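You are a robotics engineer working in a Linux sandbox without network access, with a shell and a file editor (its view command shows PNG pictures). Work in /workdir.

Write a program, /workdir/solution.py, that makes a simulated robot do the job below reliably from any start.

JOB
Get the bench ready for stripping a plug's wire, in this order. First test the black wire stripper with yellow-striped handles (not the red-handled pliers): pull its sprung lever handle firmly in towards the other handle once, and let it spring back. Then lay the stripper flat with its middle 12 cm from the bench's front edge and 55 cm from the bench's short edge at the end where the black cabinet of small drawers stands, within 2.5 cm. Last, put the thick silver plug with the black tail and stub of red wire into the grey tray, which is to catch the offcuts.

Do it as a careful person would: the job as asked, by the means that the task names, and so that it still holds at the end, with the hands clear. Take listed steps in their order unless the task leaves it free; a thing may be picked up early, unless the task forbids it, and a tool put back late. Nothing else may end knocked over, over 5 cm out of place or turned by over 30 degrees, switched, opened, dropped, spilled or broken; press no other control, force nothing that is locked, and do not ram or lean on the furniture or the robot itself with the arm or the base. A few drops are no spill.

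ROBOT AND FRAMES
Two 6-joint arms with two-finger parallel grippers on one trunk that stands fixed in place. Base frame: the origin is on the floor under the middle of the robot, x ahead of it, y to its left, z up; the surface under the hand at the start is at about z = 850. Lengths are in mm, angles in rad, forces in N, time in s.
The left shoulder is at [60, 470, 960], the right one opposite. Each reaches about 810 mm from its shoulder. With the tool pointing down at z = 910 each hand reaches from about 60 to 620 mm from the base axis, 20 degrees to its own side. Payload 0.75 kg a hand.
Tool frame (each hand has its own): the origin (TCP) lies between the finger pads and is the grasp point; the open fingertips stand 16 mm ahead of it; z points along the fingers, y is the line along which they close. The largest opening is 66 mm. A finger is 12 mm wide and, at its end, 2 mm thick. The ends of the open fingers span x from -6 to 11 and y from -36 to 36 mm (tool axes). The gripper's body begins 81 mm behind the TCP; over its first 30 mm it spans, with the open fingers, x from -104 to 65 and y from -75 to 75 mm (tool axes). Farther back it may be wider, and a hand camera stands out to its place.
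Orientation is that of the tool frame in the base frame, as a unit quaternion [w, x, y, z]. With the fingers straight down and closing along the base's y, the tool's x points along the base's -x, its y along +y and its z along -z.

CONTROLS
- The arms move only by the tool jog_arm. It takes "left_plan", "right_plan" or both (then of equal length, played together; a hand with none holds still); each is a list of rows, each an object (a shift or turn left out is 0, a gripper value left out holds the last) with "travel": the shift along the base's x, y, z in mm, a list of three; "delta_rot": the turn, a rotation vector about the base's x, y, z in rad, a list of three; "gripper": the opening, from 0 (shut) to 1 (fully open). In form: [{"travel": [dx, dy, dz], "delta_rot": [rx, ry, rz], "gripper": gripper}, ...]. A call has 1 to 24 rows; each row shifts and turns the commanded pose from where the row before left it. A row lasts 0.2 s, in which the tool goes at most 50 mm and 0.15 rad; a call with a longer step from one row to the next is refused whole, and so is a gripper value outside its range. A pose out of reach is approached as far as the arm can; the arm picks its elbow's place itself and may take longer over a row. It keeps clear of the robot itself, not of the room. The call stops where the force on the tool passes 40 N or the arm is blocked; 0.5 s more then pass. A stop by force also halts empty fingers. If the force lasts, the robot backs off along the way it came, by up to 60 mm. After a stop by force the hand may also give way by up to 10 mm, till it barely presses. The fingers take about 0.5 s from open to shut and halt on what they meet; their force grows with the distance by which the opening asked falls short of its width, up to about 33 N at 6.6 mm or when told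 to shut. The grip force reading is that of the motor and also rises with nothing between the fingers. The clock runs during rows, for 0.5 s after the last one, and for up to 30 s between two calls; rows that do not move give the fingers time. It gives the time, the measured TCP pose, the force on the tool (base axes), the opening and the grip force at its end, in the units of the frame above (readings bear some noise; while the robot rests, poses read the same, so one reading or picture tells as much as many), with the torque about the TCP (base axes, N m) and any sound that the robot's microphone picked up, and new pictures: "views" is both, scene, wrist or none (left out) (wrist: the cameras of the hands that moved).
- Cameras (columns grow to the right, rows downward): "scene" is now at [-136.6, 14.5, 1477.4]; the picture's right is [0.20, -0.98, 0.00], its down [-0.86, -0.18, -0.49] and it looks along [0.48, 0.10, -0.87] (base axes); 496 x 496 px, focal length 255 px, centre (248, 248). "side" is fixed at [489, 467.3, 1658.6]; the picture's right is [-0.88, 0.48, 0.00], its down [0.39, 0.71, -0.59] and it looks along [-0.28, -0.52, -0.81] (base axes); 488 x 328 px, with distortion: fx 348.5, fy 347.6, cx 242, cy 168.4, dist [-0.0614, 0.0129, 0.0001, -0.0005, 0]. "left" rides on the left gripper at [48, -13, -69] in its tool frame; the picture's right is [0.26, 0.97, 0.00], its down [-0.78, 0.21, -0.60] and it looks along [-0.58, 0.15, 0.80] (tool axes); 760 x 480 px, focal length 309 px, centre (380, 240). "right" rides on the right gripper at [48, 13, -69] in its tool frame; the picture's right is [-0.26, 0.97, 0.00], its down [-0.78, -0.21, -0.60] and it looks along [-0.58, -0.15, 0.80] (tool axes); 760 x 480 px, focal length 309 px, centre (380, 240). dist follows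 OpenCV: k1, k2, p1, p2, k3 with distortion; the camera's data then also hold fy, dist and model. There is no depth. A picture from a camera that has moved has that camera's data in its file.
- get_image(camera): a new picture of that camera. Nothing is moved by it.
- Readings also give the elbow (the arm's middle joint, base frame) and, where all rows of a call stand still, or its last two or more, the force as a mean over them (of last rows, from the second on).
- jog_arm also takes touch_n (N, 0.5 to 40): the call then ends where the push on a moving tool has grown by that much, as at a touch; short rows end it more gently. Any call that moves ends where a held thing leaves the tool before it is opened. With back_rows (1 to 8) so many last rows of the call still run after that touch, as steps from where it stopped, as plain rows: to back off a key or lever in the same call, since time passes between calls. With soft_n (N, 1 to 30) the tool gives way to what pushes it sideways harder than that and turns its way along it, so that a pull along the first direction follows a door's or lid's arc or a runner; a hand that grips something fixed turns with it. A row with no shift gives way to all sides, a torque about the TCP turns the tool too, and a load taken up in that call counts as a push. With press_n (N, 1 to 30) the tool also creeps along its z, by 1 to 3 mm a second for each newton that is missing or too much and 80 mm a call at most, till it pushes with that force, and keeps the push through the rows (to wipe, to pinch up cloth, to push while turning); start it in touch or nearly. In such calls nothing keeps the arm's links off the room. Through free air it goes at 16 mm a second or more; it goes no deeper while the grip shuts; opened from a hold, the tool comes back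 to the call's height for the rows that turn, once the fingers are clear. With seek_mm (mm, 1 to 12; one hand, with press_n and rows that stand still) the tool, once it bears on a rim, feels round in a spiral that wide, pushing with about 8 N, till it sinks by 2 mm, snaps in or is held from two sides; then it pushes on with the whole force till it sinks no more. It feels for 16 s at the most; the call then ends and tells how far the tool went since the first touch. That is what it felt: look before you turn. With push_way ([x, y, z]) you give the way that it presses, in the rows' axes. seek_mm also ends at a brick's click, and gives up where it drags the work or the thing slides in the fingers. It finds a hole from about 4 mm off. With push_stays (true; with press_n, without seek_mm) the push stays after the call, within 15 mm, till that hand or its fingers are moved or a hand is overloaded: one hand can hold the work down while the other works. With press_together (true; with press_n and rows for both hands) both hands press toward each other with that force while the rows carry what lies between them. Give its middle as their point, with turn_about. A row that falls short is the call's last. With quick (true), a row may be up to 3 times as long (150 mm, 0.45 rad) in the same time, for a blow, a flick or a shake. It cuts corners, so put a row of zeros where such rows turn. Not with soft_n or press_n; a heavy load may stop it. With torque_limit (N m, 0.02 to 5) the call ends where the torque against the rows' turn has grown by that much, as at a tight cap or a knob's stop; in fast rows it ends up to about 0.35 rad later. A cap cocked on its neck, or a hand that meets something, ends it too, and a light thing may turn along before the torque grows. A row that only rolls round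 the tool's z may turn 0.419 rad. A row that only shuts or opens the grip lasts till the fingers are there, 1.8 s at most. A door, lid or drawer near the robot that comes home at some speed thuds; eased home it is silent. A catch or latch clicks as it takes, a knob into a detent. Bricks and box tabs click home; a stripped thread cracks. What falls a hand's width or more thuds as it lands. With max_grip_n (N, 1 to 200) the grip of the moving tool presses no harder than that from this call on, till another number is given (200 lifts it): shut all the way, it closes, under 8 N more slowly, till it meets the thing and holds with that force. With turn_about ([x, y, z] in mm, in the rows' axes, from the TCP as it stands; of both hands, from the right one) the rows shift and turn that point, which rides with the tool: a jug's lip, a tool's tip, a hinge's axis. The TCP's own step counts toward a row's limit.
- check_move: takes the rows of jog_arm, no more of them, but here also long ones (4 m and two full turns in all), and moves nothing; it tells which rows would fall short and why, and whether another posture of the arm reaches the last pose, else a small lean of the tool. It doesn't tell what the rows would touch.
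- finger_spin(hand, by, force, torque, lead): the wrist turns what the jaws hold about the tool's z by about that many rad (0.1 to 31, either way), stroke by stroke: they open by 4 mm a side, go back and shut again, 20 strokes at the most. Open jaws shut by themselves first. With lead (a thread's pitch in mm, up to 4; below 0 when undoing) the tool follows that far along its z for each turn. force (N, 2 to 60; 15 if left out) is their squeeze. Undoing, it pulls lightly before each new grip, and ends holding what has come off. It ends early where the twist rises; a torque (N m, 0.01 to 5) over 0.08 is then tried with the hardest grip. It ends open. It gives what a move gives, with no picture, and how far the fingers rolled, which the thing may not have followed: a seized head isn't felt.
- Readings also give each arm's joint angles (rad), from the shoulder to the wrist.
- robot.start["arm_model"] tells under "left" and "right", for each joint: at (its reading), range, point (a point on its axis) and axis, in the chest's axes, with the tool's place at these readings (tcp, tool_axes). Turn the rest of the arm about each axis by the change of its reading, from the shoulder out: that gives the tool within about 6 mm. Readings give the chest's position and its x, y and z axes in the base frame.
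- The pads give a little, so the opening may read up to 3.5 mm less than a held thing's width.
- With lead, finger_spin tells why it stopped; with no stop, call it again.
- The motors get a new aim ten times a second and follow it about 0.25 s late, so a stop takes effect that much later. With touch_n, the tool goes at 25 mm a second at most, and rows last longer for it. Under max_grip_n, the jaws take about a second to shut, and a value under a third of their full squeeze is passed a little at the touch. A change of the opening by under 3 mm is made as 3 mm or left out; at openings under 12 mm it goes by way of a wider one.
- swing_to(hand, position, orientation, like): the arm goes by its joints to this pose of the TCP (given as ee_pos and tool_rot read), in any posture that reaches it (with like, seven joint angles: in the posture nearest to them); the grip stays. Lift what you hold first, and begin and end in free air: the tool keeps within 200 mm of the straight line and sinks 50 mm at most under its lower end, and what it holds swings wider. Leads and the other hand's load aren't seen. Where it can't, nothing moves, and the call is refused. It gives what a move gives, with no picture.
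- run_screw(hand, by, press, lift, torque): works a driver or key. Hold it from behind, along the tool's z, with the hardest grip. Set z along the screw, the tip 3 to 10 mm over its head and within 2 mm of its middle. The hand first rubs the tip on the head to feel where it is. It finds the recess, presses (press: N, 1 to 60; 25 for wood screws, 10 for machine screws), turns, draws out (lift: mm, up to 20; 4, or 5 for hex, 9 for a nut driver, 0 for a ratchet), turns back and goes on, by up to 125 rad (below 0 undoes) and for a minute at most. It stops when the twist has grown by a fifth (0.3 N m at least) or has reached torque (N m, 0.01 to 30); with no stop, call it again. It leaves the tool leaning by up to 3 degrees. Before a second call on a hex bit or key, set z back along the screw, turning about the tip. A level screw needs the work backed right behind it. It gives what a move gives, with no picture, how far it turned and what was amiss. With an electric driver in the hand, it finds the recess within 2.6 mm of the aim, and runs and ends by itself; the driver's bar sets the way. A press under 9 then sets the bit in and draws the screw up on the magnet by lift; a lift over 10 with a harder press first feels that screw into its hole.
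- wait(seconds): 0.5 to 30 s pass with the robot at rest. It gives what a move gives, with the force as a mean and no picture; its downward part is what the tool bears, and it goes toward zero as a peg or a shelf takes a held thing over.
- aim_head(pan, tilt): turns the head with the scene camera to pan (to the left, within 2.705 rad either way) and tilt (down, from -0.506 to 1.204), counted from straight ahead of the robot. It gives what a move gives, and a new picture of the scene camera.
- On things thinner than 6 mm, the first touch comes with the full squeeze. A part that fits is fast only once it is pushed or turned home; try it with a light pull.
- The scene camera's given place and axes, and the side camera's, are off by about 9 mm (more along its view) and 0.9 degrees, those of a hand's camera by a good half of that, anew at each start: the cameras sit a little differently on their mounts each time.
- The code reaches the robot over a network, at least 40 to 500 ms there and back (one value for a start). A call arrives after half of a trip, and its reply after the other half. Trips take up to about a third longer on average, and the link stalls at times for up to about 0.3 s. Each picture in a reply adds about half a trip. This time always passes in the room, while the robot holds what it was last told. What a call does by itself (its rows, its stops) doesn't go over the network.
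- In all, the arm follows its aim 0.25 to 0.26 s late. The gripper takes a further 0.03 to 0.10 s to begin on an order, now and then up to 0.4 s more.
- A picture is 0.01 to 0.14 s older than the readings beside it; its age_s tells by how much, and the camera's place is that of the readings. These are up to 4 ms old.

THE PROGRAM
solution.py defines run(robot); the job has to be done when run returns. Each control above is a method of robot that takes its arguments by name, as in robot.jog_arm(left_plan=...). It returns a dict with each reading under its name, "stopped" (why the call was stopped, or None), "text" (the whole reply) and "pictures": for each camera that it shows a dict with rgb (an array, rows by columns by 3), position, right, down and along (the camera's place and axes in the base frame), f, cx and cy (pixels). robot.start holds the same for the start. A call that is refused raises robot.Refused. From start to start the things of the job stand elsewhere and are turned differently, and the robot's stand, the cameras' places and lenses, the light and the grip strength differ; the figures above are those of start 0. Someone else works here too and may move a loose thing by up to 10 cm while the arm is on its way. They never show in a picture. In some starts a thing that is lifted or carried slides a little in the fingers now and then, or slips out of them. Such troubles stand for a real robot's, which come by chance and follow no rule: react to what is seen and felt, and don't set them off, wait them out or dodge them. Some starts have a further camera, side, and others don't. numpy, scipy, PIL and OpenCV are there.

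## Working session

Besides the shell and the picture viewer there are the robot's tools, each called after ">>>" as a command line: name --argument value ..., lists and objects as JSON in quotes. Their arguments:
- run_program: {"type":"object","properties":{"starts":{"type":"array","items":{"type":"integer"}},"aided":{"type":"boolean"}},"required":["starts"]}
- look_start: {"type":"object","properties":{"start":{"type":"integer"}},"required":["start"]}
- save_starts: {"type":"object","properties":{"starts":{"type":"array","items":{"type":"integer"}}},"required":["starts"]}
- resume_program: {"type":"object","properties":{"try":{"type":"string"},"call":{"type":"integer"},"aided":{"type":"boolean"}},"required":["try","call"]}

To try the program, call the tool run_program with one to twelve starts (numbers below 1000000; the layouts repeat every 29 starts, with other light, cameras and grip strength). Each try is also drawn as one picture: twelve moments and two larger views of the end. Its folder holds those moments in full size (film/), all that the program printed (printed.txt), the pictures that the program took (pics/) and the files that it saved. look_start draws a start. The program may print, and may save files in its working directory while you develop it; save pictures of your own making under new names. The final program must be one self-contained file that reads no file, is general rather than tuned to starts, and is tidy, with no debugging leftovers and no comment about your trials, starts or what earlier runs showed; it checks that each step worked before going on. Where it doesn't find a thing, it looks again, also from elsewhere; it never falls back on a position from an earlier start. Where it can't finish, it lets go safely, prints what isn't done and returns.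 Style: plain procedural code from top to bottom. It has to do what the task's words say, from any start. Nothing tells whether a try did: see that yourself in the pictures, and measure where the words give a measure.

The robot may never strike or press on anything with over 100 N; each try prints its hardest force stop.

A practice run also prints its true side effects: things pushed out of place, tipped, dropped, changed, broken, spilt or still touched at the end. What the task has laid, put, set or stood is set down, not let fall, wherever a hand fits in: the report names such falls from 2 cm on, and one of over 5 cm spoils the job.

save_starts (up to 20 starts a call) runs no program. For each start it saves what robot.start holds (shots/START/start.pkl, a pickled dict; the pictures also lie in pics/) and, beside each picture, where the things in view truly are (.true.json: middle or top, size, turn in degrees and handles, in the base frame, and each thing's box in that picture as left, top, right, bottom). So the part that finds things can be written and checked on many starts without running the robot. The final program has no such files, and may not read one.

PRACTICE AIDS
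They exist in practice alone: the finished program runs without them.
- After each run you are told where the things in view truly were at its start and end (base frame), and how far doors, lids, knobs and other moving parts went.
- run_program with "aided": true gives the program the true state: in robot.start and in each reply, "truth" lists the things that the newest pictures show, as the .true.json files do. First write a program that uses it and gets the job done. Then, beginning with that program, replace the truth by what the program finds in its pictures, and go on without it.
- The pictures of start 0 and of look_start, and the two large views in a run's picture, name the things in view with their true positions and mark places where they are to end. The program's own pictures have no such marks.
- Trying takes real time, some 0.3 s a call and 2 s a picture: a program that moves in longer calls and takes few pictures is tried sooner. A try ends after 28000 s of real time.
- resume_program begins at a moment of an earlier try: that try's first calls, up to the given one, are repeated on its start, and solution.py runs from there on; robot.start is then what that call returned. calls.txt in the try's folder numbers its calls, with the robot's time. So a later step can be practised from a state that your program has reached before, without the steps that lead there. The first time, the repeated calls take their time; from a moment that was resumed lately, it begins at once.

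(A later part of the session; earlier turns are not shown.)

>>> run_program --starts '[100,101,102,103,104,105,106,107,108,109]'

```text
start 100: the program ran to its end; ended at 165 s after 104 calls; force stops 0; side effects: none; picture: runs/010_start100/film.png
truly, at the start (base frame, mm): wire stripper lever middle [270.0, 205.0, 857.0], turned to -0.0 degrees (shut 0.0, open 11.0); wire stripper middle [291.0, 197.0, 856.0], turned -90.0 degrees; workbench front strip top [360.0, -350.0, 850.0], turned -90.0 degrees; xlr plug middle [475.0, -105.0, 858.0], turned 59.0 degrees; grey scrap tray top [400.0, -300.0, 851.0], turned -90.0 degrees; grey scrap tray middle [400.0, -300.0, 862.0], turned -90.0 degrees; sprung tester contact middle [540.0, 205.0, 868.0], slid to -0.0 (shut 0.0, open 3.0); battery tester middle [560.0, 180.0, 861.0], turned -90.0 degrees; usb plug middle [579.0, -229.0, 854.0], turned 52.0 degrees; sponge middle [550.0, 320.0, 866.0]; pliers arm middle [627.0, -112.0, 854.0], turned to -0.0 degrees (shut 0.0, open 30.0); usb lead middle [644.0, -190.0, 853.0]; long-nose pliers middle [651.0, -96.0, 854.0], turned -90.0 degrees
truly, at the end (base frame, mm): wire stripper lever middle [316.0, -4.0, 857.0], turned to -0.0 degrees (shut 0.0, open 11.0); wire stripper middle [338.0, -1.0, 856.0], turned -62.0 degrees; workbench front strip top [360.0, -350.0, 850.0], turned -90.0 degrees; xlr plug middle [400.0, -299.0, 860.0], turned 88.0 degrees; grey scrap tray top [400.0, -300.0, 851.0], turned -90.0 degrees; grey scrap tray middle [400.0, -300.0, 862.0], turned -90.0 degrees; sponge middle [550.0, 320.0, 866.0]; small jack plug middle [608.0, -384.0, 855.0], turned -97.0 degrees; new brass piezo disc middle [505.0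, -680.0, 850.0], turned -90.0 degrees; mini usb plug middle [605.0, -313.0, 854.0], turned -16.0 degrees; usb plug middle [579.0, -229.0, 854.0], turned 52.0 degrees; green battery cell middle [665.0, 452.0, 859.0], turned 0.0 degrees; purple battery cell middle [665.0, 422.0, 859.0], turned 0.0 degrees; blue parts tray middle [665.0, 410.0, 861.0], turned -90.0 degrees; battery tester middle [560.0, 180.0, 861.0], turned -90.0 degrees; small clear bag middle [647.0, -246.0, 850.0], its own corners [[614.0, -199.0, 850.0], [617.0, -295.0, 850.0], [679.0, -294.0, 850.0], [676.0, -198.0, 850.0]], 100% lying open
truly, parts that move: wire stripper lever turns from 0 (shut) to 11 (open) degrees: -0 at the start, -0 to 11 on the way, -0 at the end; sprung tester contact slides from 0 (shut) to 3 (open) mm: -0 at the start, -0 to -0 on the way, -0 at the end; pliers arm turns from 0 (shut) to 30 (open) degrees: -0 at the start, -0 to -0 on the way, -0 at the end; recorder record key slides from 0 (shut) to 1 (open) mm: -0 at the start, -0 to -0 on the way, -0 at the end; recorder power key slides from 0 (shut) to 1 (open) mm: -0 at the start, -0 to -0 on the way, -0 at the end; recorder file key slides from 0 (shut) to 1 (open) mm: -0 at the start, -0 to -0 on the way, -0 at the end; recorder gain minus key slides from 0 (shut) to 1 (open) mm: -0 at the start, -0 to -0 on the way, -0 at the end; recorder mark key slides from 0 (shut) to 1 (open) mm: -0 at the start, -0 to -0 on the way, -0 at the end

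start 101: the program ran to its end; ended at 157 s after 103 calls; force stops 0; side effects: none; picture: runs/010_start101/film.png
truly, at the start (base frame, mm): wire stripper lever middle [411.0, 297.0, 857.0], turned to -0.0 degrees (shut 0.0, open 11.0); wire stripper middle [432.0, 289.0, 856.0], turned -90.0 degrees; workbench front strip top [360.0, -250.0, 850.0], turned -90.0 degrees; xlr plug middle [343.0, -104.0, 858.0], turned -170.0 degrees; grey scrap tray top [400.0, -200.0, 851.0], turned -90.0 degrees; grey scrap tray middle [400.0, -200.0, 862.0], turned -90.0 degrees; sprung tester contact middle [540.0, 305.0, 868.0], slid to -0.0 (shut 0.0, open 3.0); usb plug middle [579.0, -129.0, 854.0], turned 52.0 degrees; battery tester middle [560.0, 280.0, 861.0], turned -90.0 degrees; pliers arm middle [627.0, -12.0, 854.0], turned to -0.0 degrees (shut 0.0, open 30.0); sponge middle [550.0, 420.0, 866.0]; usb lead middle [644.0, -90.0, 853.0]; mini usb plug middle [605.0, -213.0, 854.0], turned -16.0 degrees; long-nose pliers middle [651.0, 4.0, 854.0], turned -90.0 degrees; small clear bag middle [647.0, -147.0, 850.0], its own corners [[614.0, -99.0, 850.0], [617.0, -195.0, 850.0], [679.0, -194.0, 850.0], [676.0, -98.0, 850.0]], 100% lying open; soldering iron middle [661.0, -15.0, 871.0], turned 137.0 degrees
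truly, at the end (base frame, mm): wire stripper lever middle [318.0, 96.0, 857.0], turned to -0.0 degrees (shut 0.0, open 11.0); wire stripper middle [341.0, 101.0, 856.0], turned -59.0 degrees; workbench front strip top [360.0, -250.0, 850.0], turned -90.0 degrees; xlr plug middle [401.0, -204.0, 860.0], turned -93.0 degrees; grey scrap tray top [403.0, -203.0, 851.0], turned -91.0 degrees; sponge middle [550.0, 420.0, 866.0]; new brass piezo disc middle [505.0, -580.0, 850.0], turned -90.0 degrees; grey scrap tray middle [403.0, -203.0, 862.0], turned -91.0 degrees; battery tester middle [560.0, 280.0, 861.0], turned -90.0 degrees; brass tip cleaner middle [525.0, -710.0, 859.0], turned -90.0 degrees; small jack plug middle [608.0, -284.0, 855.0], turned -97.0 degrees; tip cleaner tray middle [525.0, -710.0, 854.0], turned -90.0 degrees; white battery cell middle [665.0, 492.0, 859.0], turned 0.0 degrees; blue parts tray middle [665.0, 510.0, 861.0], turned -90.0 degrees; purple battery cell middle [665.0, 522.0, 859.0], turned 0.0 degrees; green battery cell middle [665.0, 552.0, 859.0], turned 0.0 degrees
truly, parts that move: wire stripper lever turns from 0 (shut) to 11 (open) degrees: -0 at the start, -0 to 11 on the way, -0 at the end; sprung tester contact slides from 0 (shut) to 3 (open) mm: -0 at the start, -0 to -0 on the way, -0 at the end; pliers arm turns from 0 (shut) to 30 (open) degrees: -0 at the start, -0 to -0 on the way, -0 at the end; recorder record key slides from 0 (shut) to 1 (open) mm: -0 at the start, -0 to -0 on the way, -0 at the end; recorder power key slides from 0 (shut) to 1 (open) mm: -0 at the start, -0 to -0 on the way, -0 at the end; recorder file key slides from 0 (shut) to 1 (open) mm: -0 at the start, -0 to -0 on the way, -0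 at the end; recorder mark key slides from 0 (shut) to 1 (open) mm: -0 at the start, -0 to -0 on the way, -0 at the end; recorder gain minus key slides from 0 (shut) to 1 (open) mm: -0 at the start, -0 to -0 on the way, -0 at the end

start 102: the program ran to its end; ended at 248 s after 134 calls; force stops 0; side effects: none; picture: runs/010_start102/film.png
truly, at the start (base frame, mm): wire stripper lever middle [395.0, 213.0, 857.0], turned to -0.0 degrees (shut 0.0, open 11.0); wire stripper middle [416.0, 205.0, 856.0], turned -90.0 degrees; workbench front strip top [410.0, -350.0, 850.0], turned -90.0 degrees; xlr plug middle [342.0, -132.0, 858.0], turned 89.0 degrees; grey scrap tray top [450.0, -300.0, 851.0], turned -90.0 degrees; grey scrap tray middle [450.0, -300.0, 862.0], turned -90.0 degrees; sprung tester contact middle [590.0, 205.0, 868.0], slid to -0.0 (shut 0.0, open 3.0); battery tester middle [610.0, 180.0, 861.0], turned -90.0 degrees; sponge middle [600.0, 320.0, 866.0]; usb plug middle [629.0, -229.0, 854.0], turned 52.0 degrees; pliers arm middle [677.0, -112.0, 854.0], turned to -0.0 degrees (shut 0.0, open 30.0)
truly, at the end (base frame, mm): wire stripper lever middle [373.0, -3.0, 857.0], turned to -0.0 degrees (shut 0.0, open 11.0); wire stripper middle [395.0, 1.0, 856.0], turned -60.0 degrees; workbench front strip top [410.0, -350.0, 850.0], turned -90.0 degrees; xlr plug middle [448.0, -296.0, 860.0], turned 82.0 degrees; grey scrap tray top [450.0, -300.0, 851.0], turned -90.0 degrees; grey scrap tray middle [450.0, -300.0, 862.0], turned -90.0 degrees; sponge middle [600.0, 320.0, 866.0]; new brass piezo disc middle [555.0, -680.0, 850.0], turned -90.0 degrees; small jack plug middle [658.0, -384.0, 855.0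], turned -97.0 degrees; mini usb plug middle [655.0, -313.0, 854.0], turned -16.0 degrees; usb plug middle [629.0, -229.0, 854.0], turned 52.0 degrees
truly, parts that move: wire stripper lever turns from 0 (shut) to 11 (open) degrees: -0 at the start, -0 to 11 on the way, -0 at the end; sprung tester contact slides from 0 (shut) to 3 (open) mm: -0 at the start, -0 to -0 on the way, -0 at the end; pliers arm turns from 0 (shut) to 30 (open) degrees: -0 at the start, -0 to -0 on the way, -0 at the end; recorder gain minus key slides from 0 (shut) to 1 (open) mm: -0 at the start, -0 to -0 on the way, -0 at the end; recorder record key slides from 0 (shut) to 1 (open) mm: -0 at the start, -0 to -0 on the way, -0 at the end; recorder power key slides from 0 (shut) to 1 (open) mm: -0 at the start, -0 to -0 on the way, -0 at the end; recorder file key slides from 0 (shut) to 1 (open) mm: -0 at the start, -0 to -0 on the way, -0 at the end; recorder mark key slides from 0 (shut) to 1 (open) mm: -0 at the start, -0 to -0 on the way, -0 at the end

start 103: the program ran to its end; ended at 195 s after 102 calls; force stops 0; side effects: none; picture: runs/010_start103/film.png
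truly, at the start (base frame, mm): wire stripper lever middle [389.0, 263.0, 857.0], turned to -0.0 degrees (shut 0.0, open 11.0); wire stripper middle [410.0, 255.0, 856.0], turned -90.0 degrees; workbench front strip top [360.0, -300.0, 850.0], turned -90.0 degrees; xlr plug middle [294.0, -227.0, 858.0], turned 180.0 degrees; grey scrap tray top [400.0, -250.0, 851.0], turned -90.0 degrees; sprung tester contact middle [540.0, 255.0, 868.0], slid to -0.0 (shut 0.0, open 3.0); battery tester middle [560.0, 230.0, 861.0], turned -90.0 degrees; grey scrap tray middle [400.0, -250.0, 862.0], turned -90.0 degrees; sponge middle [550.0, 370.0, 866.0]; usb plug middle [579.0, -179.0, 854.0], turned 52.0 degrees; pliers arm middle [627.0, -62.0, 854.0], turned to -0.0 degrees (shut 0.0, open 30.0); white battery cell middle [665.0, 442.0, 859.0], turned 0.0 degrees; usb lead middle [644.0, -140.0, 853.0]; long-nose pliers middle [651.0, -46.0, 854.0], turned -90.0 degrees; mini usb plug middle [605.0, -263.0, 854.0], turned -16.0 degrees; blue parts tray middle [665.0, 460.0, 861.0], turned -90.0 degrees
truly, at the end (base frame, mm): wire stripper lever middle [318.0, 47.0, 857.0], turned to -0.0 degrees (shut 0.0, open 11.0); wire stripper middle [341.0, 50.0, 856.0], turned -63.0 degrees; workbench front strip top [360.0, -300.0, 850.0], turned -90.0 degrees; xlr plug middle [395.0, -245.0, 860.0], turned -90.0 degrees; grey scrap tray top [393.0, -253.0, 851.0], turned -89.0 degrees; grey scrap tray middle [393.0, -253.0, 862.0], turned -89.0 degrees; sponge middle [550.0, 370.0, 866.0]; new brass piezo disc middle [505.0, -630.0, 850.0], turned -90.0 degrees; small jack plug middle [608.0, -334.0, 855.0], turned -97.0 degrees; battery tester middle [560.0, 230.0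, 861.0], turned -90.0 degrees; white battery cell middle [665.0, 442.0, 859.0], turned 0.0 degrees; purple battery cell middle [665.0, 472.0, 859.0], turned 0.0 degrees; mini usb plug middle [605.0, -263.0, 854.0], turned -16.0 degrees; blue parts tray middle [665.0, 460.0, 861.0], turned -90.0 degrees; green battery cell middle [665.0, 502.0, 859.0], turned 0.0 degrees; brass tip cleaner middle [525.0, -760.0, 859.0], turned -90.0 degrees
truly, parts that move: wire stripper lever turns from 0 (shut) to 11 (open) degrees: -0 at the start, -0 to 11 on the way, -0 at the end; sprung tester contact slides from 0 (shut) to 3 (open) mm: -0 at the start, -0 to -0 on the way, -0 at the end; pliers arm turns from 0 (shut) to 30 (open) degrees: -0 at the start, -0 to -0 on the way, -0 at the end; recorder record key slides from 0 (shut) to 1 (open) mm: -0 at the start, -0 to -0 on the way, -0 at the end; recorder power key slides from 0 (shut) to 1 (open) mm: -0 at the start, -0 to -0 on the way, -0 at the end; recorder file key slides from 0 (shut) to 1 (open) mm: -0 at the start, -0 to -0 on the way, -0 at the end; recorder gain minus key slides from 0 (shut) to 1 (open) mm: -0 at the start, -0 to -0 on the way, -0 at the end

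start 104: the program ran to its end; ended at 234 s after 156 calls; force stops 0; side effects: none; picture: runs/010_start104/film.png
truly, at the start (base frame, mm): wire stripper lever middle [426.0, 245.0, 857.0], turned to -0.0 degrees (shut 0.0, open 11.0); wire stripper middle [447.0, 237.0, 856.0], turned -90.0 degrees; workbench front strip top [410.0, -300.0, 850.0], turned -90.0 degrees; xlr plug middle [515.0, -110.0, 858.0], turned -164.0 degrees; grey scrap tray top [450.0, -250.0, 851.0], turned -90.0 degrees; grey scrap tray middle [450.0, -250.0, 862.0], turned -90.0 degrees; usb plug middle [629.0, -179.0, 854.0], turned 52.0 degrees; sprung tester contact middle [590.0, 255.0, 868.0], slid to -0.0 (shut 0.0, open 3.0); pliers arm middle [677.0, -62.0, 854.0], turned to -0.0 degrees (shut 0.0, open 30.0); battery tester middle [610.0, 230.0, 861.0], turned -90.0 degrees; usb lead middle [694.0, -140.0, 853.0]; mini usb plug middle [655.0, -263.0, 854.0], turned -16.0 degrees; long-nose pliers middle [701.0, -46.0, 854.0], turned -90.0 degrees; small clear bag middle [697.0, -196.0, 850.0], its own corners [[664.0, -149.0, 850.0], [667.0, -245.0, 850.0], [729.0, -244.0, 850.0], [726.0, -148.0, 850.0]], 100% lying open; sponge middle [600.0, 370.0, 866.0]; soldering iron middle [711.0, -65.0, 871.0], turned 137.0 degrees
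truly, at the end (base frame, mm): wire stripper lever middle [369.0, 44.0, 857.0], turned to -0.0 degrees (shut 0.0, open 11.0); wire stripper middle [392.0, 47.0, 856.0], turned -61.0 degrees; workbench front strip top [410.0, -300.0, 850.0], turned -90.0 degrees; xlr plug middle [452.0, -253.0, 860.0], turned -93.0 degrees; grey scrap tray top [450.0, -250.0, 851.0], turned -90.0 degrees; grey scrap tray middle [450.0, -250.0, 862.0], turned -90.0 degrees; sponge middle [600.0, 370.0, 866.0]; new brass piezo disc middle [555.0, -630.0, 850.0], turned -90.0 degrees; small jack plug middle [658.0, -334.0, 855.0], turned -97.0 degrees; battery tester middle [610.0, 230.0, 861.0], turned -90.0 degrees; mini usb plug middle [655.0, -263.0, 854.0], turned -16.0 degrees
truly, parts that move: wire stripper lever turns from 0 (shut) to 11 (open) degrees: -0 at the start, -0 to 11 on the way, -0 at the end; sprung tester contact slides from 0 (shut) to 3 (open) mm: -0 at the start, -0 to -0 on the way, -0 at the end; pliers arm turns from 0 (shut) to 30 (open) degrees: -0 at the start, -0 to -0 on the way, -0 at the end; recorder record key slides from 0 (shut) to 1 (open) mm: -0 at the start, -0 to -0 on the way, -0 at the end; recorder power key slides from 0 (shut) to 1 (open) mm: -0 at the start, -0 to -0 on the way, -0 at the end; recorder file key slides from 0 (shut) to 1 (open) mm: -0 at the start, -0 to -0 on the way, -0 at the end; recorder gain minus key slides from 0 (shut) to 1 (open) mm: -0 at the start, -0 to -0 on the way, -0 at the end; recorder mark key slides from 0 (shut) to 1 (open) mm: -0 at the start, -0 to -0 on the way, -0 at the end

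start 105: the program ran to its end; ended at 153 s after 107 calls; force stops 0; side effects: none; picture: runs/010_start105/film.png
truly, at the start (base frame, mm): wire stripper lever middle [324.0, 196.0, 857.0], turned to -0.0 degrees (shut 0.0, open 11.0); wire stripper middle [345.0, 188.0, 856.0], turned -90.0 degrees; workbench front strip top [360.0, -350.0, 850.0], turned -90.0 degrees; xlr plug middle [436.0, -145.0, 858.0], turned -81.0 degrees; grey scrap tray top [400.0, -300.0, 851.0], turned -90.0 degrees; grey scrap tray middle [400.0, -300.0, 862.0], turned -90.0 degrees; sprung tester contact middle [540.0, 205.0, 868.0], slid to -0.0 (shut 0.0, open 3.0); battery tester middle [560.0, 180.0, 861.0], turned -90.0 degrees; usb plug middle [579.0, -229.0, 854.0], turned 52.0 degrees; sponge middle [550.0, 320.0, 866.0]; pliers arm middle [627.0, -112.0, 854.0], turned to -0.0 degrees (shut 0.0, open 30.0); usb lead middle [644.0, -190.0, 853.0]; long-nose pliers middle [651.0, -96.0, 854.0], turned -90.0 degrees; mini usb plug middle [605.0, -313.0, 854.0], turned -16.0 degrees; small clear bag middle [647.0, -247.0, 850.0], its own corners [[614.0, -199.0, 850.0], [617.0, -295.0, 850.0], [679.0, -294.0, 850.0], [676.0, -198.0, 850.0]], 100% lying open; soldering iron middle [661.0, -115.0, 871.0], turned 137.0 degrees
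truly, at the end (base frame, mm): wire stripper lever middle [312.0, -10.0, 857.0], turned to -0.0 degrees (shut 0.0, open 11.0); wire stripper middle [334.0, -7.0, 856.0], turned -64.0 degrees; workbench front strip top [360.0, -350.0, 850.0], turned -90.0 degrees; xlr plug middle [396.0, -302.0, 860.0], turned -86.0 degrees; grey scrap tray top [405.0, -301.0, 851.0], turned -90.0 degrees; grey scrap tray middle [405.0, -301.0, 862.0], turned -90.0 degrees; sponge middle [550.0, 320.0, 866.0]; small jack plug middle [608.0, -384.0, 855.0], turned -97.0 degrees; new brass piezo disc middle [505.0, -680.0, 850.0], turned -90.0 degrees; mini usb plug middle [605.0, -313.0, 854.0], turned -16.0 degrees; sprung tester contact middle [540.0, 205.0, 868.0], slid to -0.0 (shut 0.0, open 3.0); usb plug middle [579.0, -229.0, 854.0], turned 52.0 degrees; green battery cell middle [665.0, 452.0, 859.0], turned 0.0 degrees; purple battery cell middle [665.0, 422.0, 859.0], turned 0.0 degrees; white battery cell middle [665.0, 392.0, 859.0], turned 0.0 degrees; blue parts tray middle [665.0, 410.0, 861.0], turned -90.0 degrees
truly, parts that move: wire stripper lever turns from 0 (shut) to 11 (open) degrees: -0 at the start, -0 to 11 on the way, -0 at the end; sprung tester contact slides from 0 (shut) to 3 (open) mm: -0 at the start, -0 to -0 on the way, -0 at the end; pliers arm turns from 0 (shut) to 30 (open) degrees: -0 at the start, -0 to -0 on the way, -0 at the end; recorder record key slides from 0 (shut) to 1 (open) mm: -0 at the start, -0 to -0 on the way, -0 at the end; recorder power key slides from 0 (shut) to 1 (open) mm: -0 at the start, -0 to -0 on the way, -0 at the end; recorder file key slides from 0 (shut) to 1 (open) mm: -0 at the start, -0 to -0 on the way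, -0 at the end; recorder gain minus key slides from 0 (shut) to 1 (open) mm: -0 at the start, -0 to -0 on the way, -0 at the end; recorder mark key slides from 0 (shut) to 1 (open) mm: -0 at the start, -0 to -0 on the way, -0 at the end

start 106: the program ran to its end; ended at 177 s after 108 calls; force stops 0; side effects: none; picture: runs/010_start106/film.png
truly, at the start (base frame, mm): wire stripper lever middle [400.0, 251.0, 857.0], turned to -0.0 degrees (shut 0.0, open 11.0); wire stripper middle [421.0, 243.0, 856.0], turned -90.0 degrees; workbench front strip top [360.0, -300.0, 850.0], turned -90.0 degrees; xlr plug middle [374.0, -84.0, 858.0], turned 18.0 degrees; grey scrap tray top [400.0, -250.0, 851.0], turned -90.0 degrees; sprung tester contact middle [540.0, 255.0, 868.0], slid to -0.0 (shut 0.0, open 3.0); battery tester middle [560.0, 230.0, 861.0], turned -90.0 degrees; sponge middle [550.0, 370.0, 866.0]; grey scrap tray middle [400.0, -250.0, 862.0], turned -90.0 degrees; usb plug middle [579.0, -179.0, 854.0], turned 52.0 degrees; white battery cell middle [665.0, 442.0, 859.0], turned 0.0 degrees; blue parts tray middle [665.0, 460.0, 861.0], turned -90.0 degrees; purple battery cell middle [665.0, 472.0, 859.0], turned 0.0 degrees; pliers arm middle [627.0, -62.0, 854.0], turned to -0.0 degrees (shut 0.0, open 30.0); mini usb plug middle [605.0, -263.0, 854.0], turned -16.0 degrees; usb lead middle [644.0, -140.0, 853.0]
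truly, at the end (base frame, mm): wire stripper lever middle [319.0, 45.0, 857.0], turned to -0.0 degrees (shut 0.0, open 11.0); wire stripper middle [341.0, 48.0, 856.0], turned -63.0 degrees; workbench front strip top [360.0, -300.0, 850.0], turned -90.0 degrees; xlr plug middle [395.0, -242.0, 860.0], turned 87.0 degrees; grey scrap tray top [400.0, -250.0, 851.0], turned -90.0 degrees; grey scrap tray middle [400.0, -250.0, 862.0], turned -90.0 degrees; sponge middle [550.0, 370.0, 866.0]; new brass piezo disc middle [505.0, -630.0, 850.0], turned -90.0 degrees; small jack plug middle [608.0, -334.0, 855.0], turned -97.0 degrees; battery tester middle [560.0, 230.0, 861.0], turned -90.0 degrees; mini usb plug middle [605.0, -263.0, 854.0], turned -16.0 degrees; white battery cell middle [665.0, 442.0, 859.0], turned 0.0 degrees; purple battery cell middle [665.0, 472.0, 859.0], turned 0.0 degrees; blue parts tray middle [665.0, 460.0, 861.0], turned -90.0 degrees; green battery cell middle [665.0, 502.0, 859.0], turned 0.0 degrees; brass tip cleaner middle [525.0, -760.0, 859.0], turned -90.0 degrees
truly, parts that move: wire stripper lever turns from 0 (shut) to 11 (open) degrees: -0 at the start, -0 to 11 on the way, -0 at the end; sprung tester contact slides from 0 (shut) to 3 (open) mm: -0 at the start, -0 to -0 on the way, -0 at the end; pliers arm turns from 0 (shut) to 30 (open) degrees: -0 at the start, -0 to -0 on the way, -0 at the end; recorder record key slides from 0 (shut) to 1 (open) mm: -0 at the start, -0 to -0 on the way, -0 at the end; recorder power key slides from 0 (shut) to 1 (open) mm: -0 at the start, -0 to -0 on the way, -0 at the end; recorder file key slides from 0 (shut) to 1 (open) mm: -0 at the start, -0 to -0 on the way, -0 at the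 end; recorder gain minus key slides from 0 (shut) to 1 (open) mm: -0 at the start, -0 to -0 on the way, -0 at the end; recorder mark key slides from 0 (shut) to 1 (open) mm: -0 at the start, -0 to -0 on the way, -0 at the end

start 107: the program ran to its end; ended at 188 s after 109 calls; force stops 0; side effects: none; picture: runs/010_start107/film.png
truly, at the start (base frame, mm): wire stripper lever middle [339.0, 321.0, 857.0], turned to -0.0 degrees (shut 0.0, open 11.0); wire stripper middle [360.0, 313.0, 856.0], turned -90.0 degrees; workbench front strip top [360.0, -250.0, 850.0], turned -90.0 degrees; xlr plug middle [299.0, -63.0, 858.0], turned 149.0 degrees; grey scrap tray top [400.0, -200.0, 851.0], turned -90.0 degrees; grey scrap tray middle [400.0, -200.0, 862.0], turned -90.0 degrees; sprung tester contact middle [540.0, 305.0, 868.0], slid to -0.0 (shut 0.0, open 3.0); battery tester middle [560.0, 280.0, 861.0], turned -90.0 degrees; sponge middle [550.0, 420.0, 866.0]; usb plug middle [579.0, -129.0, 854.0], turned 52.0 degrees; pliers arm middle [627.0, -12.0, 854.0], turned to -0.0 degrees (shut 0.0, open 30.0); mini usb plug middle [605.0, -213.0, 854.0], turned -16.0 degrees; usb lead middle [644.0, -90.0, 853.0]; small clear bag middle [647.0, -146.0, 850.0], its own corners [[614.0, -99.0, 850.0], [617.0, -195.0, 850.0], [679.0, -194.0, 850.0], [676.0, -98.0, 850.0]], 100% lying open; long-nose pliers middle [651.0, 4.0, 854.0], turned -90.0 degrees; small jack plug middle [608.0, -284.0, 855.0], turned -97.0 degrees
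truly, at the end (base frame, mm): wire stripper lever middle [318.0, 96.0, 857.0], turned to -0.0 degrees (shut 0.0, open 11.0); wire stripper middle [341.0, 99.0, 856.0], turned -63.0 degrees; workbench front strip top [360.0, -250.0, 850.0], turned -90.0 degrees; xlr plug middle [402.0, -198.0, 860.0], turned 88.0 degrees; grey scrap tray top [400.0, -200.0, 851.0], turned -90.0 degrees; sponge middle [550.0, 420.0, 866.0]; new brass piezo disc middle [505.0, -580.0, 850.0], turned -90.0 degrees; grey scrap tray middle [400.0, -200.0, 862.0], turned -90.0 degrees; battery tester middle [560.0, 280.0, 861.0], turned -90.0 degrees; brass tip cleaner middle [525.0, -710.0, 859.0], turned -90.0 degrees; tip cleaner tray middle [525.0, -710.0, 854.0], turned -90.0 degrees; small jack plug middle [608.0, -284.0, 855.0], turned -97.0 degrees; white battery cell middle [665.0, 492.0, 859.0], turned 0.0 degrees; blue parts tray middle [665.0, 510.0, 861.0], turned -90.0 degrees; purple battery cell middle [665.0, 522.0, 859.0], turned 0.0 degrees; green battery cell middle [665.0, 552.0, 859.0], turned 0.0 degrees
truly, parts that move: wire stripper lever turns from 0 (shut) to 11 (open) degrees: -0 at the start, -0 to 11 on the way, -0 at the end; sprung tester contact slides from 0 (shut) to 3 (open) mm: -0 at the start, -0 to -0 on the way, -0 at the end; pliers arm turns from 0 (shut) to 30 (open) degrees: -0 at the start, -0 to -0 on the way, -0 at the end; recorder power key slides from 0 (shut) to 1 (open) mm: -0 at the start, -0 to -0 on the way, -0 at the end; recorder file key slides from 0 (shut) to 1 (open) mm: -0 at the start, -0 to -0 on the way, -0 at the end; recorder gain minus key slides from 0 (shut) to 1 (open) mm: -0 at the start, -0 to -0 on the way, -0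 at the end; recorder record key slides from 0 (shut) to 1 (open) mm: -0 at the start, -0 to -0 on the way, -0 at the end; recorder stop key slides from 0 (shut) to 1 (open) mm: -0 at the start, -0 to -0 on the way, -0 at the end

start 108: the program ran to its end; ended at 196 s after 127 calls; force stops 0; side effects: none; picture: runs/010_start108/film.png
truly, at the start (base frame, mm): wire stripper lever middle [376.0, 249.0, 857.0], turned to -0.0 degrees (shut 0.0, open 11.0); wire stripper middle [397.0, 241.0, 856.0], turned -90.0 degrees; workbench front strip top [360.0, -300.0, 850.0], turned -90.0 degrees; xlr plug middle [474.0, -50.0, 858.0], turned -64.0 degrees; grey scrap tray top [400.0, -250.0, 851.0], turned -90.0 degrees; grey scrap tray middle [400.0, -250.0, 862.0], turned -90.0 degrees; sprung tester contact middle [540.0, 255.0, 868.0], slid to -0.0 (shut 0.0, open 3.0); battery tester middle [560.0, 230.0, 861.0], turned -90.0 degrees; sponge middle [550.0, 370.0, 866.0]; usb plug middle [579.0, -179.0, 854.0], turned 52.0 degrees; pliers arm middle [627.0, -62.0, 854.0], turned to -0.0 degrees (shut 0.0, open 30.0); usb lead middle [644.0, -140.0, 853.0]; mini usb plug middle [605.0, -263.0, 854.0], turned -16.0 degrees; long-nose pliers middle [651.0, -46.0, 854.0], turned -90.0 degrees; small clear bag middle [647.0, -197.0, 850.0], its own corners [[614.0, -149.0, 850.0], [617.0, -245.0, 850.0], [679.0, -244.0, 850.0], [676.0, -148.0, 850.0]], 100% lying open; soldering iron middle [661.0, -65.0, 871.0], turned 137.0 degrees
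truly, at the end (base frame, mm): wire stripper lever middle [319.0, 46.0, 857.0], turned to -0.0 degrees (shut 0.0, open 11.0); wire stripper middle [341.0, 50.0, 856.0], turned -61.0 degrees; workbench front strip top [360.0, -300.0, 850.0], turned -90.0 degrees; xlr plug middle [410.0, -260.0, 860.0], turned -105.0 degrees; grey scrap tray top [400.0, -250.0, 851.0], turned -90.0 degrees; grey scrap tray middle [400.0, -250.0, 862.0], turned -90.0 degrees; sponge middle [550.0, 370.0, 866.0]; new brass piezo disc middle [505.0, -630.0, 850.0], turned -90.0 degrees; small jack plug middle [608.0, -334.0, 855.0], turned -97.0 degrees; battery tester middle [560.0, 230.0, 861.0], turned -90.0 degrees; mini usb plug middle [605.0, -263.0, 854.0], turned -16.0 degrees; blue parts tray middle [665.0, 460.0, 861.0], turned -90.0 degrees; usb plug middle [579.0, -179.0, 854.0], turned 52.0 degrees; brass tip cleaner middle [525.0, -760.0, 859.0], turned -90.0 degrees; tip cleaner tray middle [525.0, -760.0, 854.0], turned -90.0 degrees; soldering iron cord middle [700.0, -512.0, 856.0]
truly, parts that move: wire stripper lever turns from 0 (shut) to 11 (open) degrees: -0 at the start, -0 to 11 on the way, -0 at the end; sprung tester contact slides from 0 (shut) to 3 (open) mm: -0 at the start, -0 to -0 on the way, -0 at the end; pliers arm turns from 0 (shut) to 30 (open) degrees: -0 at the start, -0 to -0 on the way, -0 at the end; recorder record key slides from 0 (shut) to 1 (open) mm: -0 at the start, -0 to -0 on the way, -0 at the end; recorder power key slides from 0 (shut) to 1 (open) mm: -0 at the start, -0 to -0 on the way, -0 at the end; recorder file key slides from 0 (shut) to 1 (open) mm: -0 at the start, -0 to -0 on the way, -0 at the end; recorder gain minus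 key slides from 0 (shut) to 1 (open) mm: -0 at the start, -0 to -0 on the way, -0 at the end; recorder mark key slides from 0 (shut) to 1 (open) mm: -0 at the start, -0 to -0 on the way, -0 at the end

start 109: the program ran to its end; ended at 159 s after 102 calls; force stops 0; side effects: none; picture: runs/010_start109/film.png
truly, at the start (base frame, mm): wire stripper lever middle [298.0, 241.0, 857.0], turned to -0.0 degrees (shut 0.0, open 11.0); wire stripper middle [319.0, 233.0, 856.0], turned -90.0 degrees; workbench front strip top [360.0, -300.0, 850.0], turned -90.0 degrees; xlr plug middle [375.0, -120.0, 858.0], turned 47.0 degrees; grey scrap tray top [400.0, -250.0, 851.0], turned -90.0 degrees; grey scrap tray middle [400.0, -250.0, 862.0], turned -90.0 degrees; sprung tester contact middle [540.0, 255.0, 868.0], slid to -0.0 (shut 0.0, open 3.0); battery tester middle [560.0, 230.0, 861.0], turned -90.0 degrees; sponge middle [550.0, 370.0, 866.0]; usb plug middle [579.0, -179.0, 854.0], turned 52.0 degrees; pliers arm middle [627.0, -62.0, 854.0], turned to -0.0 degrees (shut 0.0, open 30.0); usb lead middle [644.0, -140.0, 853.0]; long-nose pliers middle [651.0, -46.0, 854.0], turned -90.0 degrees; mini usb plug middle [605.0, -263.0, 854.0], turned -16.0 degrees
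truly, at the end (base frame, mm): wire stripper lever middle [316.0, 43.0, 857.0], turned to -0.0 degrees (shut 0.0, open 11.0); wire stripper middle [338.0, 46.0, 856.0], turned -64.0 degrees; workbench front strip top [360.0, -300.0, 850.0], turned -90.0 degrees; xlr plug middle [394.0, -245.0, 860.0], turned 83.0 degrees; grey scrap tray top [395.0, -251.0, 851.0], turned -90.0 degrees; grey scrap tray middle [395.0, -251.0, 862.0], turned -90.0 degrees; sponge middle [550.0, 370.0, 866.0]; new brass piezo disc middle [505.0, -630.0, 850.0], turned -90.0 degrees; small jack plug middle [608.0, -334.0, 855.0], turned -97.0 degrees; battery tester middle [560.0, 230.0, 861.0], turned -90.0 degrees; mini usb plug middle [605.0, -263.0, 854.0], turned -16.0 degrees; blue parts tray middle [665.0, 460.0, 861.0], turned -90.0 degrees; brass tip cleaner middle [525.0, -760.0, 859.0], turned -90.0 degrees; tip cleaner tray middle [525.0, -760.0, 854.0], turned -90.0 degrees; usb plug middle [579.0, -179.0, 854.0], turned 52.0 degrees; soldering iron cord middle [700.0, -512.0, 856.0]
truly, parts that move: wire stripper lever turns from 0 (shut) to 11 (open) degrees: -0 at the start, -0 to 11 on the way, -0 at the end; sprung tester contact slides from 0 (shut) to 3 (open) mm: -0 at the start, -0 to -0 on the way, -0 at the end; pliers arm turns from 0 (shut) to 30 (open) degrees: -0 at the start, -0 to -0 on the way, -0 at the end; recorder gain plus key slides from 0 (shut) to 1 (open) mm: -0 at the start, -0 to -0 on the way, -0 at the end; recorder record key slides from 0 (shut) to 1 (open) mm: -0 at the start, -0 to -0 on the way, -0 at the end; recorder power key slides from 0 (shut) to 1 (open) mm: -0 at the start, -0 to -0 on the way, -0 at the end; recorder file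 key slides from 0 (shut) to 1 (open) mm: -0 at the start, -0 to -0 on the way, -0 at the end; recorder gain minus key slides from 0 (shut) to 1 (open) mm: -0 at the start, -0 to -0 on the way, -0 at the end
```

```bash
cd /workdir && python sm.py 010; cat runs/010_start102/printed.txt
```

```text
== runs/010_start100 OK
  shifts ['[ 52 -199 0 ]', '[ 3 -2 0 ]', '[ 2 -2 0 ]'] ends ['ends [[-36.0, 2.0], [28.0, 2.0]] 0.88 0.62'] scenes 4 looks 23
   l wmax 562 Fmax 23 held z (32, 10) sq ['46.9/33']
   r wmax 549 Fmax 24 held z (45, 14) sq []
   fits [0.86, 1.0, 1.0, 1.0]
== runs/010_start101 OK
  shifts ['[ -90 -191 0 ]', '[ 2 -7 0 ]', '[ 2 -7 0 ]'] ends ['ends [[35.0, 2.0], [-29.0, -2.0]] 0.76 0.9'] scenes 4 looks 23
   l wmax 533 Fmax 19 held z (30, 11) sq ['47.4/32']
   r wmax 515 Fmax 21 held z (48, 12) sq []
   fits [0.89, 0.97, 0.97, 1.0]
== runs/010_start102 OK
  shifts ['[ -76 -264 0 ]', '[ -75 -266 0 ]', '[-2 -6 0 ]', '[-2 -6 0 ]'] ends ['ends [[-33.0, 9.0], [29.0, -5.0]] 0.79 0.62'] scenes 4 looks 32
   l wmax 550 Fmax 21 held z (37, 14) sq ['47.2/33']
   r wmax 496 Fmax 19 held z (45, 13) sq []
    ! l t91 [439.4 256.6 887.8] [-45.   3. -12.] err [  0.5  -0.8 -30.2] w414 F4 Fz3 o0.0 g26 stopped in row 1 (left hand): the held thing left the tool; th
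   fits [0.86, 0.94, 0.97, 0.97]
== runs/010_start103 OK
  shifts ['[ -67 -205 0 ]', '[ 0 -4 0 ]', '[ 1 -6 0 ]'] ends ['ends [[44.0, 2.0], [-19.0, -7.0]] 0.76 0.82'] scenes 4 looks 23
   l wmax 540 Fmax 21 held z (35, 11) sq ['47.4/33']
   r wmax 475 Fmax 17 held z (47, 12) sq []
   fits [0.78, 0.94, 0.94, 0.94]
== runs/010_start104 OK
  shifts ['[ -55 -191 0 ]', '[ -56 -178 0 ]', '[-0 -2 0 ]', '[ 0 -2 0 ]'] ends ['ends [[33.0, -1.0], [-31.0, -5.0]] 0.87 0.87'] scenes 4 looks 35
   l wmax 536 Fmax 19 held z (37, 14) sq ['46.5/22']
   r wmax 569 Fmax 24 held z (50, 17) sq []
    ! l t64 [406.7 201.3 905.9] [-81.   3.  -5.] err [ 3.7 -0.1 16.3] w443 F6 Fz2 o0.0 g17 stopped in row 3 (left hand): the held thing left the tool; the c
    ! r t153 [536.9 -99.8 908.1] [ 16.   5. -19.] err [-0.4  0.8 -1.8] w554 F10 Fz3 o0.0 g18 stopped in row 1 (right hand): the held thing left the tool; th
    ! r t154 [ 534.9 -101.2  911.7] [ 16.   5. -18.] err [ -2.   -1.4 -14.7] w556 F7 Fz2 o0.0 g18 stopped in row 1 (right hand): the held thing left the too
   fits [0.83, 0.86, 0.89, 0.89]
== runs/010_start105 OK
  shifts ['[ -45 -223 0 ]', '[6 1 0 ]', '[7 4 0 ]'] ends ['ends [[34.0, 16.0], [-28.0, 2.0]] 0.85 0.84'] scenes 4 looks 24
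   l wmax 569 Fmax 25 held z (36, 11) sq ['46.4/33']
   r wmax 531 Fmax 20 held z (45, 13) sq []
   fits [0.69, 0.72, 0.92, 0.92]
== runs/010_start106 OK
  shifts ['[ -79 -195 0 ]', '[ 0 -1 0 ]', '[ 0 -3 0 ]'] ends ['ends [[-29.0, 9.0], [35.0, 4.0]] 0.85 0.71'] scenes 4 looks 23
   l wmax 535 Fmax 21 held z (32, 14) sq ['47.2/33']
   r wmax 510 Fmax 21 held z (46, 13) sq []
   fits [0.81, 0.97, 0.97, 1.0]
== runs/010_start107 OK
  shifts ['[ -18 -215 0 ]', '[ 0 -4 0 ]', '[ 0 -3 0 ]'] ends ['ends [[-35.0, -1.0], [29.0, -1.0]] 0.85 0.71'] scenes 4 looks 25
   l wmax 531 Fmax 19 held z (31, 12) sq ['47.6/33']
   r wmax 526 Fmax 21 held z (46, 13) sq []
   fits [0.89, 0.94, 0.94, 0.97]
== runs/010_start108 OK
  shifts ['[ -54 -193 0 ]', '[ -79 -262 0 ]', '[ 0 -3 0 ]', '[ 0 -6 0 ]'] ends ['ends [[25.0, -14.0], [-38.0, -10.0]] 0.53 0.88'] scenes 4 looks 32
   l wmax 539 Fmax 22 held z (34, 11) sq ['47.5/33']
   r wmax 553 Fmax 26 held z (48, 15) sq []
   fits [0.81, 0.89, 0.97, 0.97]
== runs/010_start109 OK
  shifts ['[ 23 -187 0 ]', '[2 0 0 ]', '[ 2 -0 0 ]'] ends ['ends [[-31.0, 8.0], [31.0, -5.0]] 0.83 0.54'] scenes 4 looks 23
   l wmax 539 Fmax 22 held z (29, 10) sq ['46.7/31']
   r wmax 478 Fmax 21 held z (47, 12) sq []
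   fits [0.64, 0.86, 0.86, 0.86]
```

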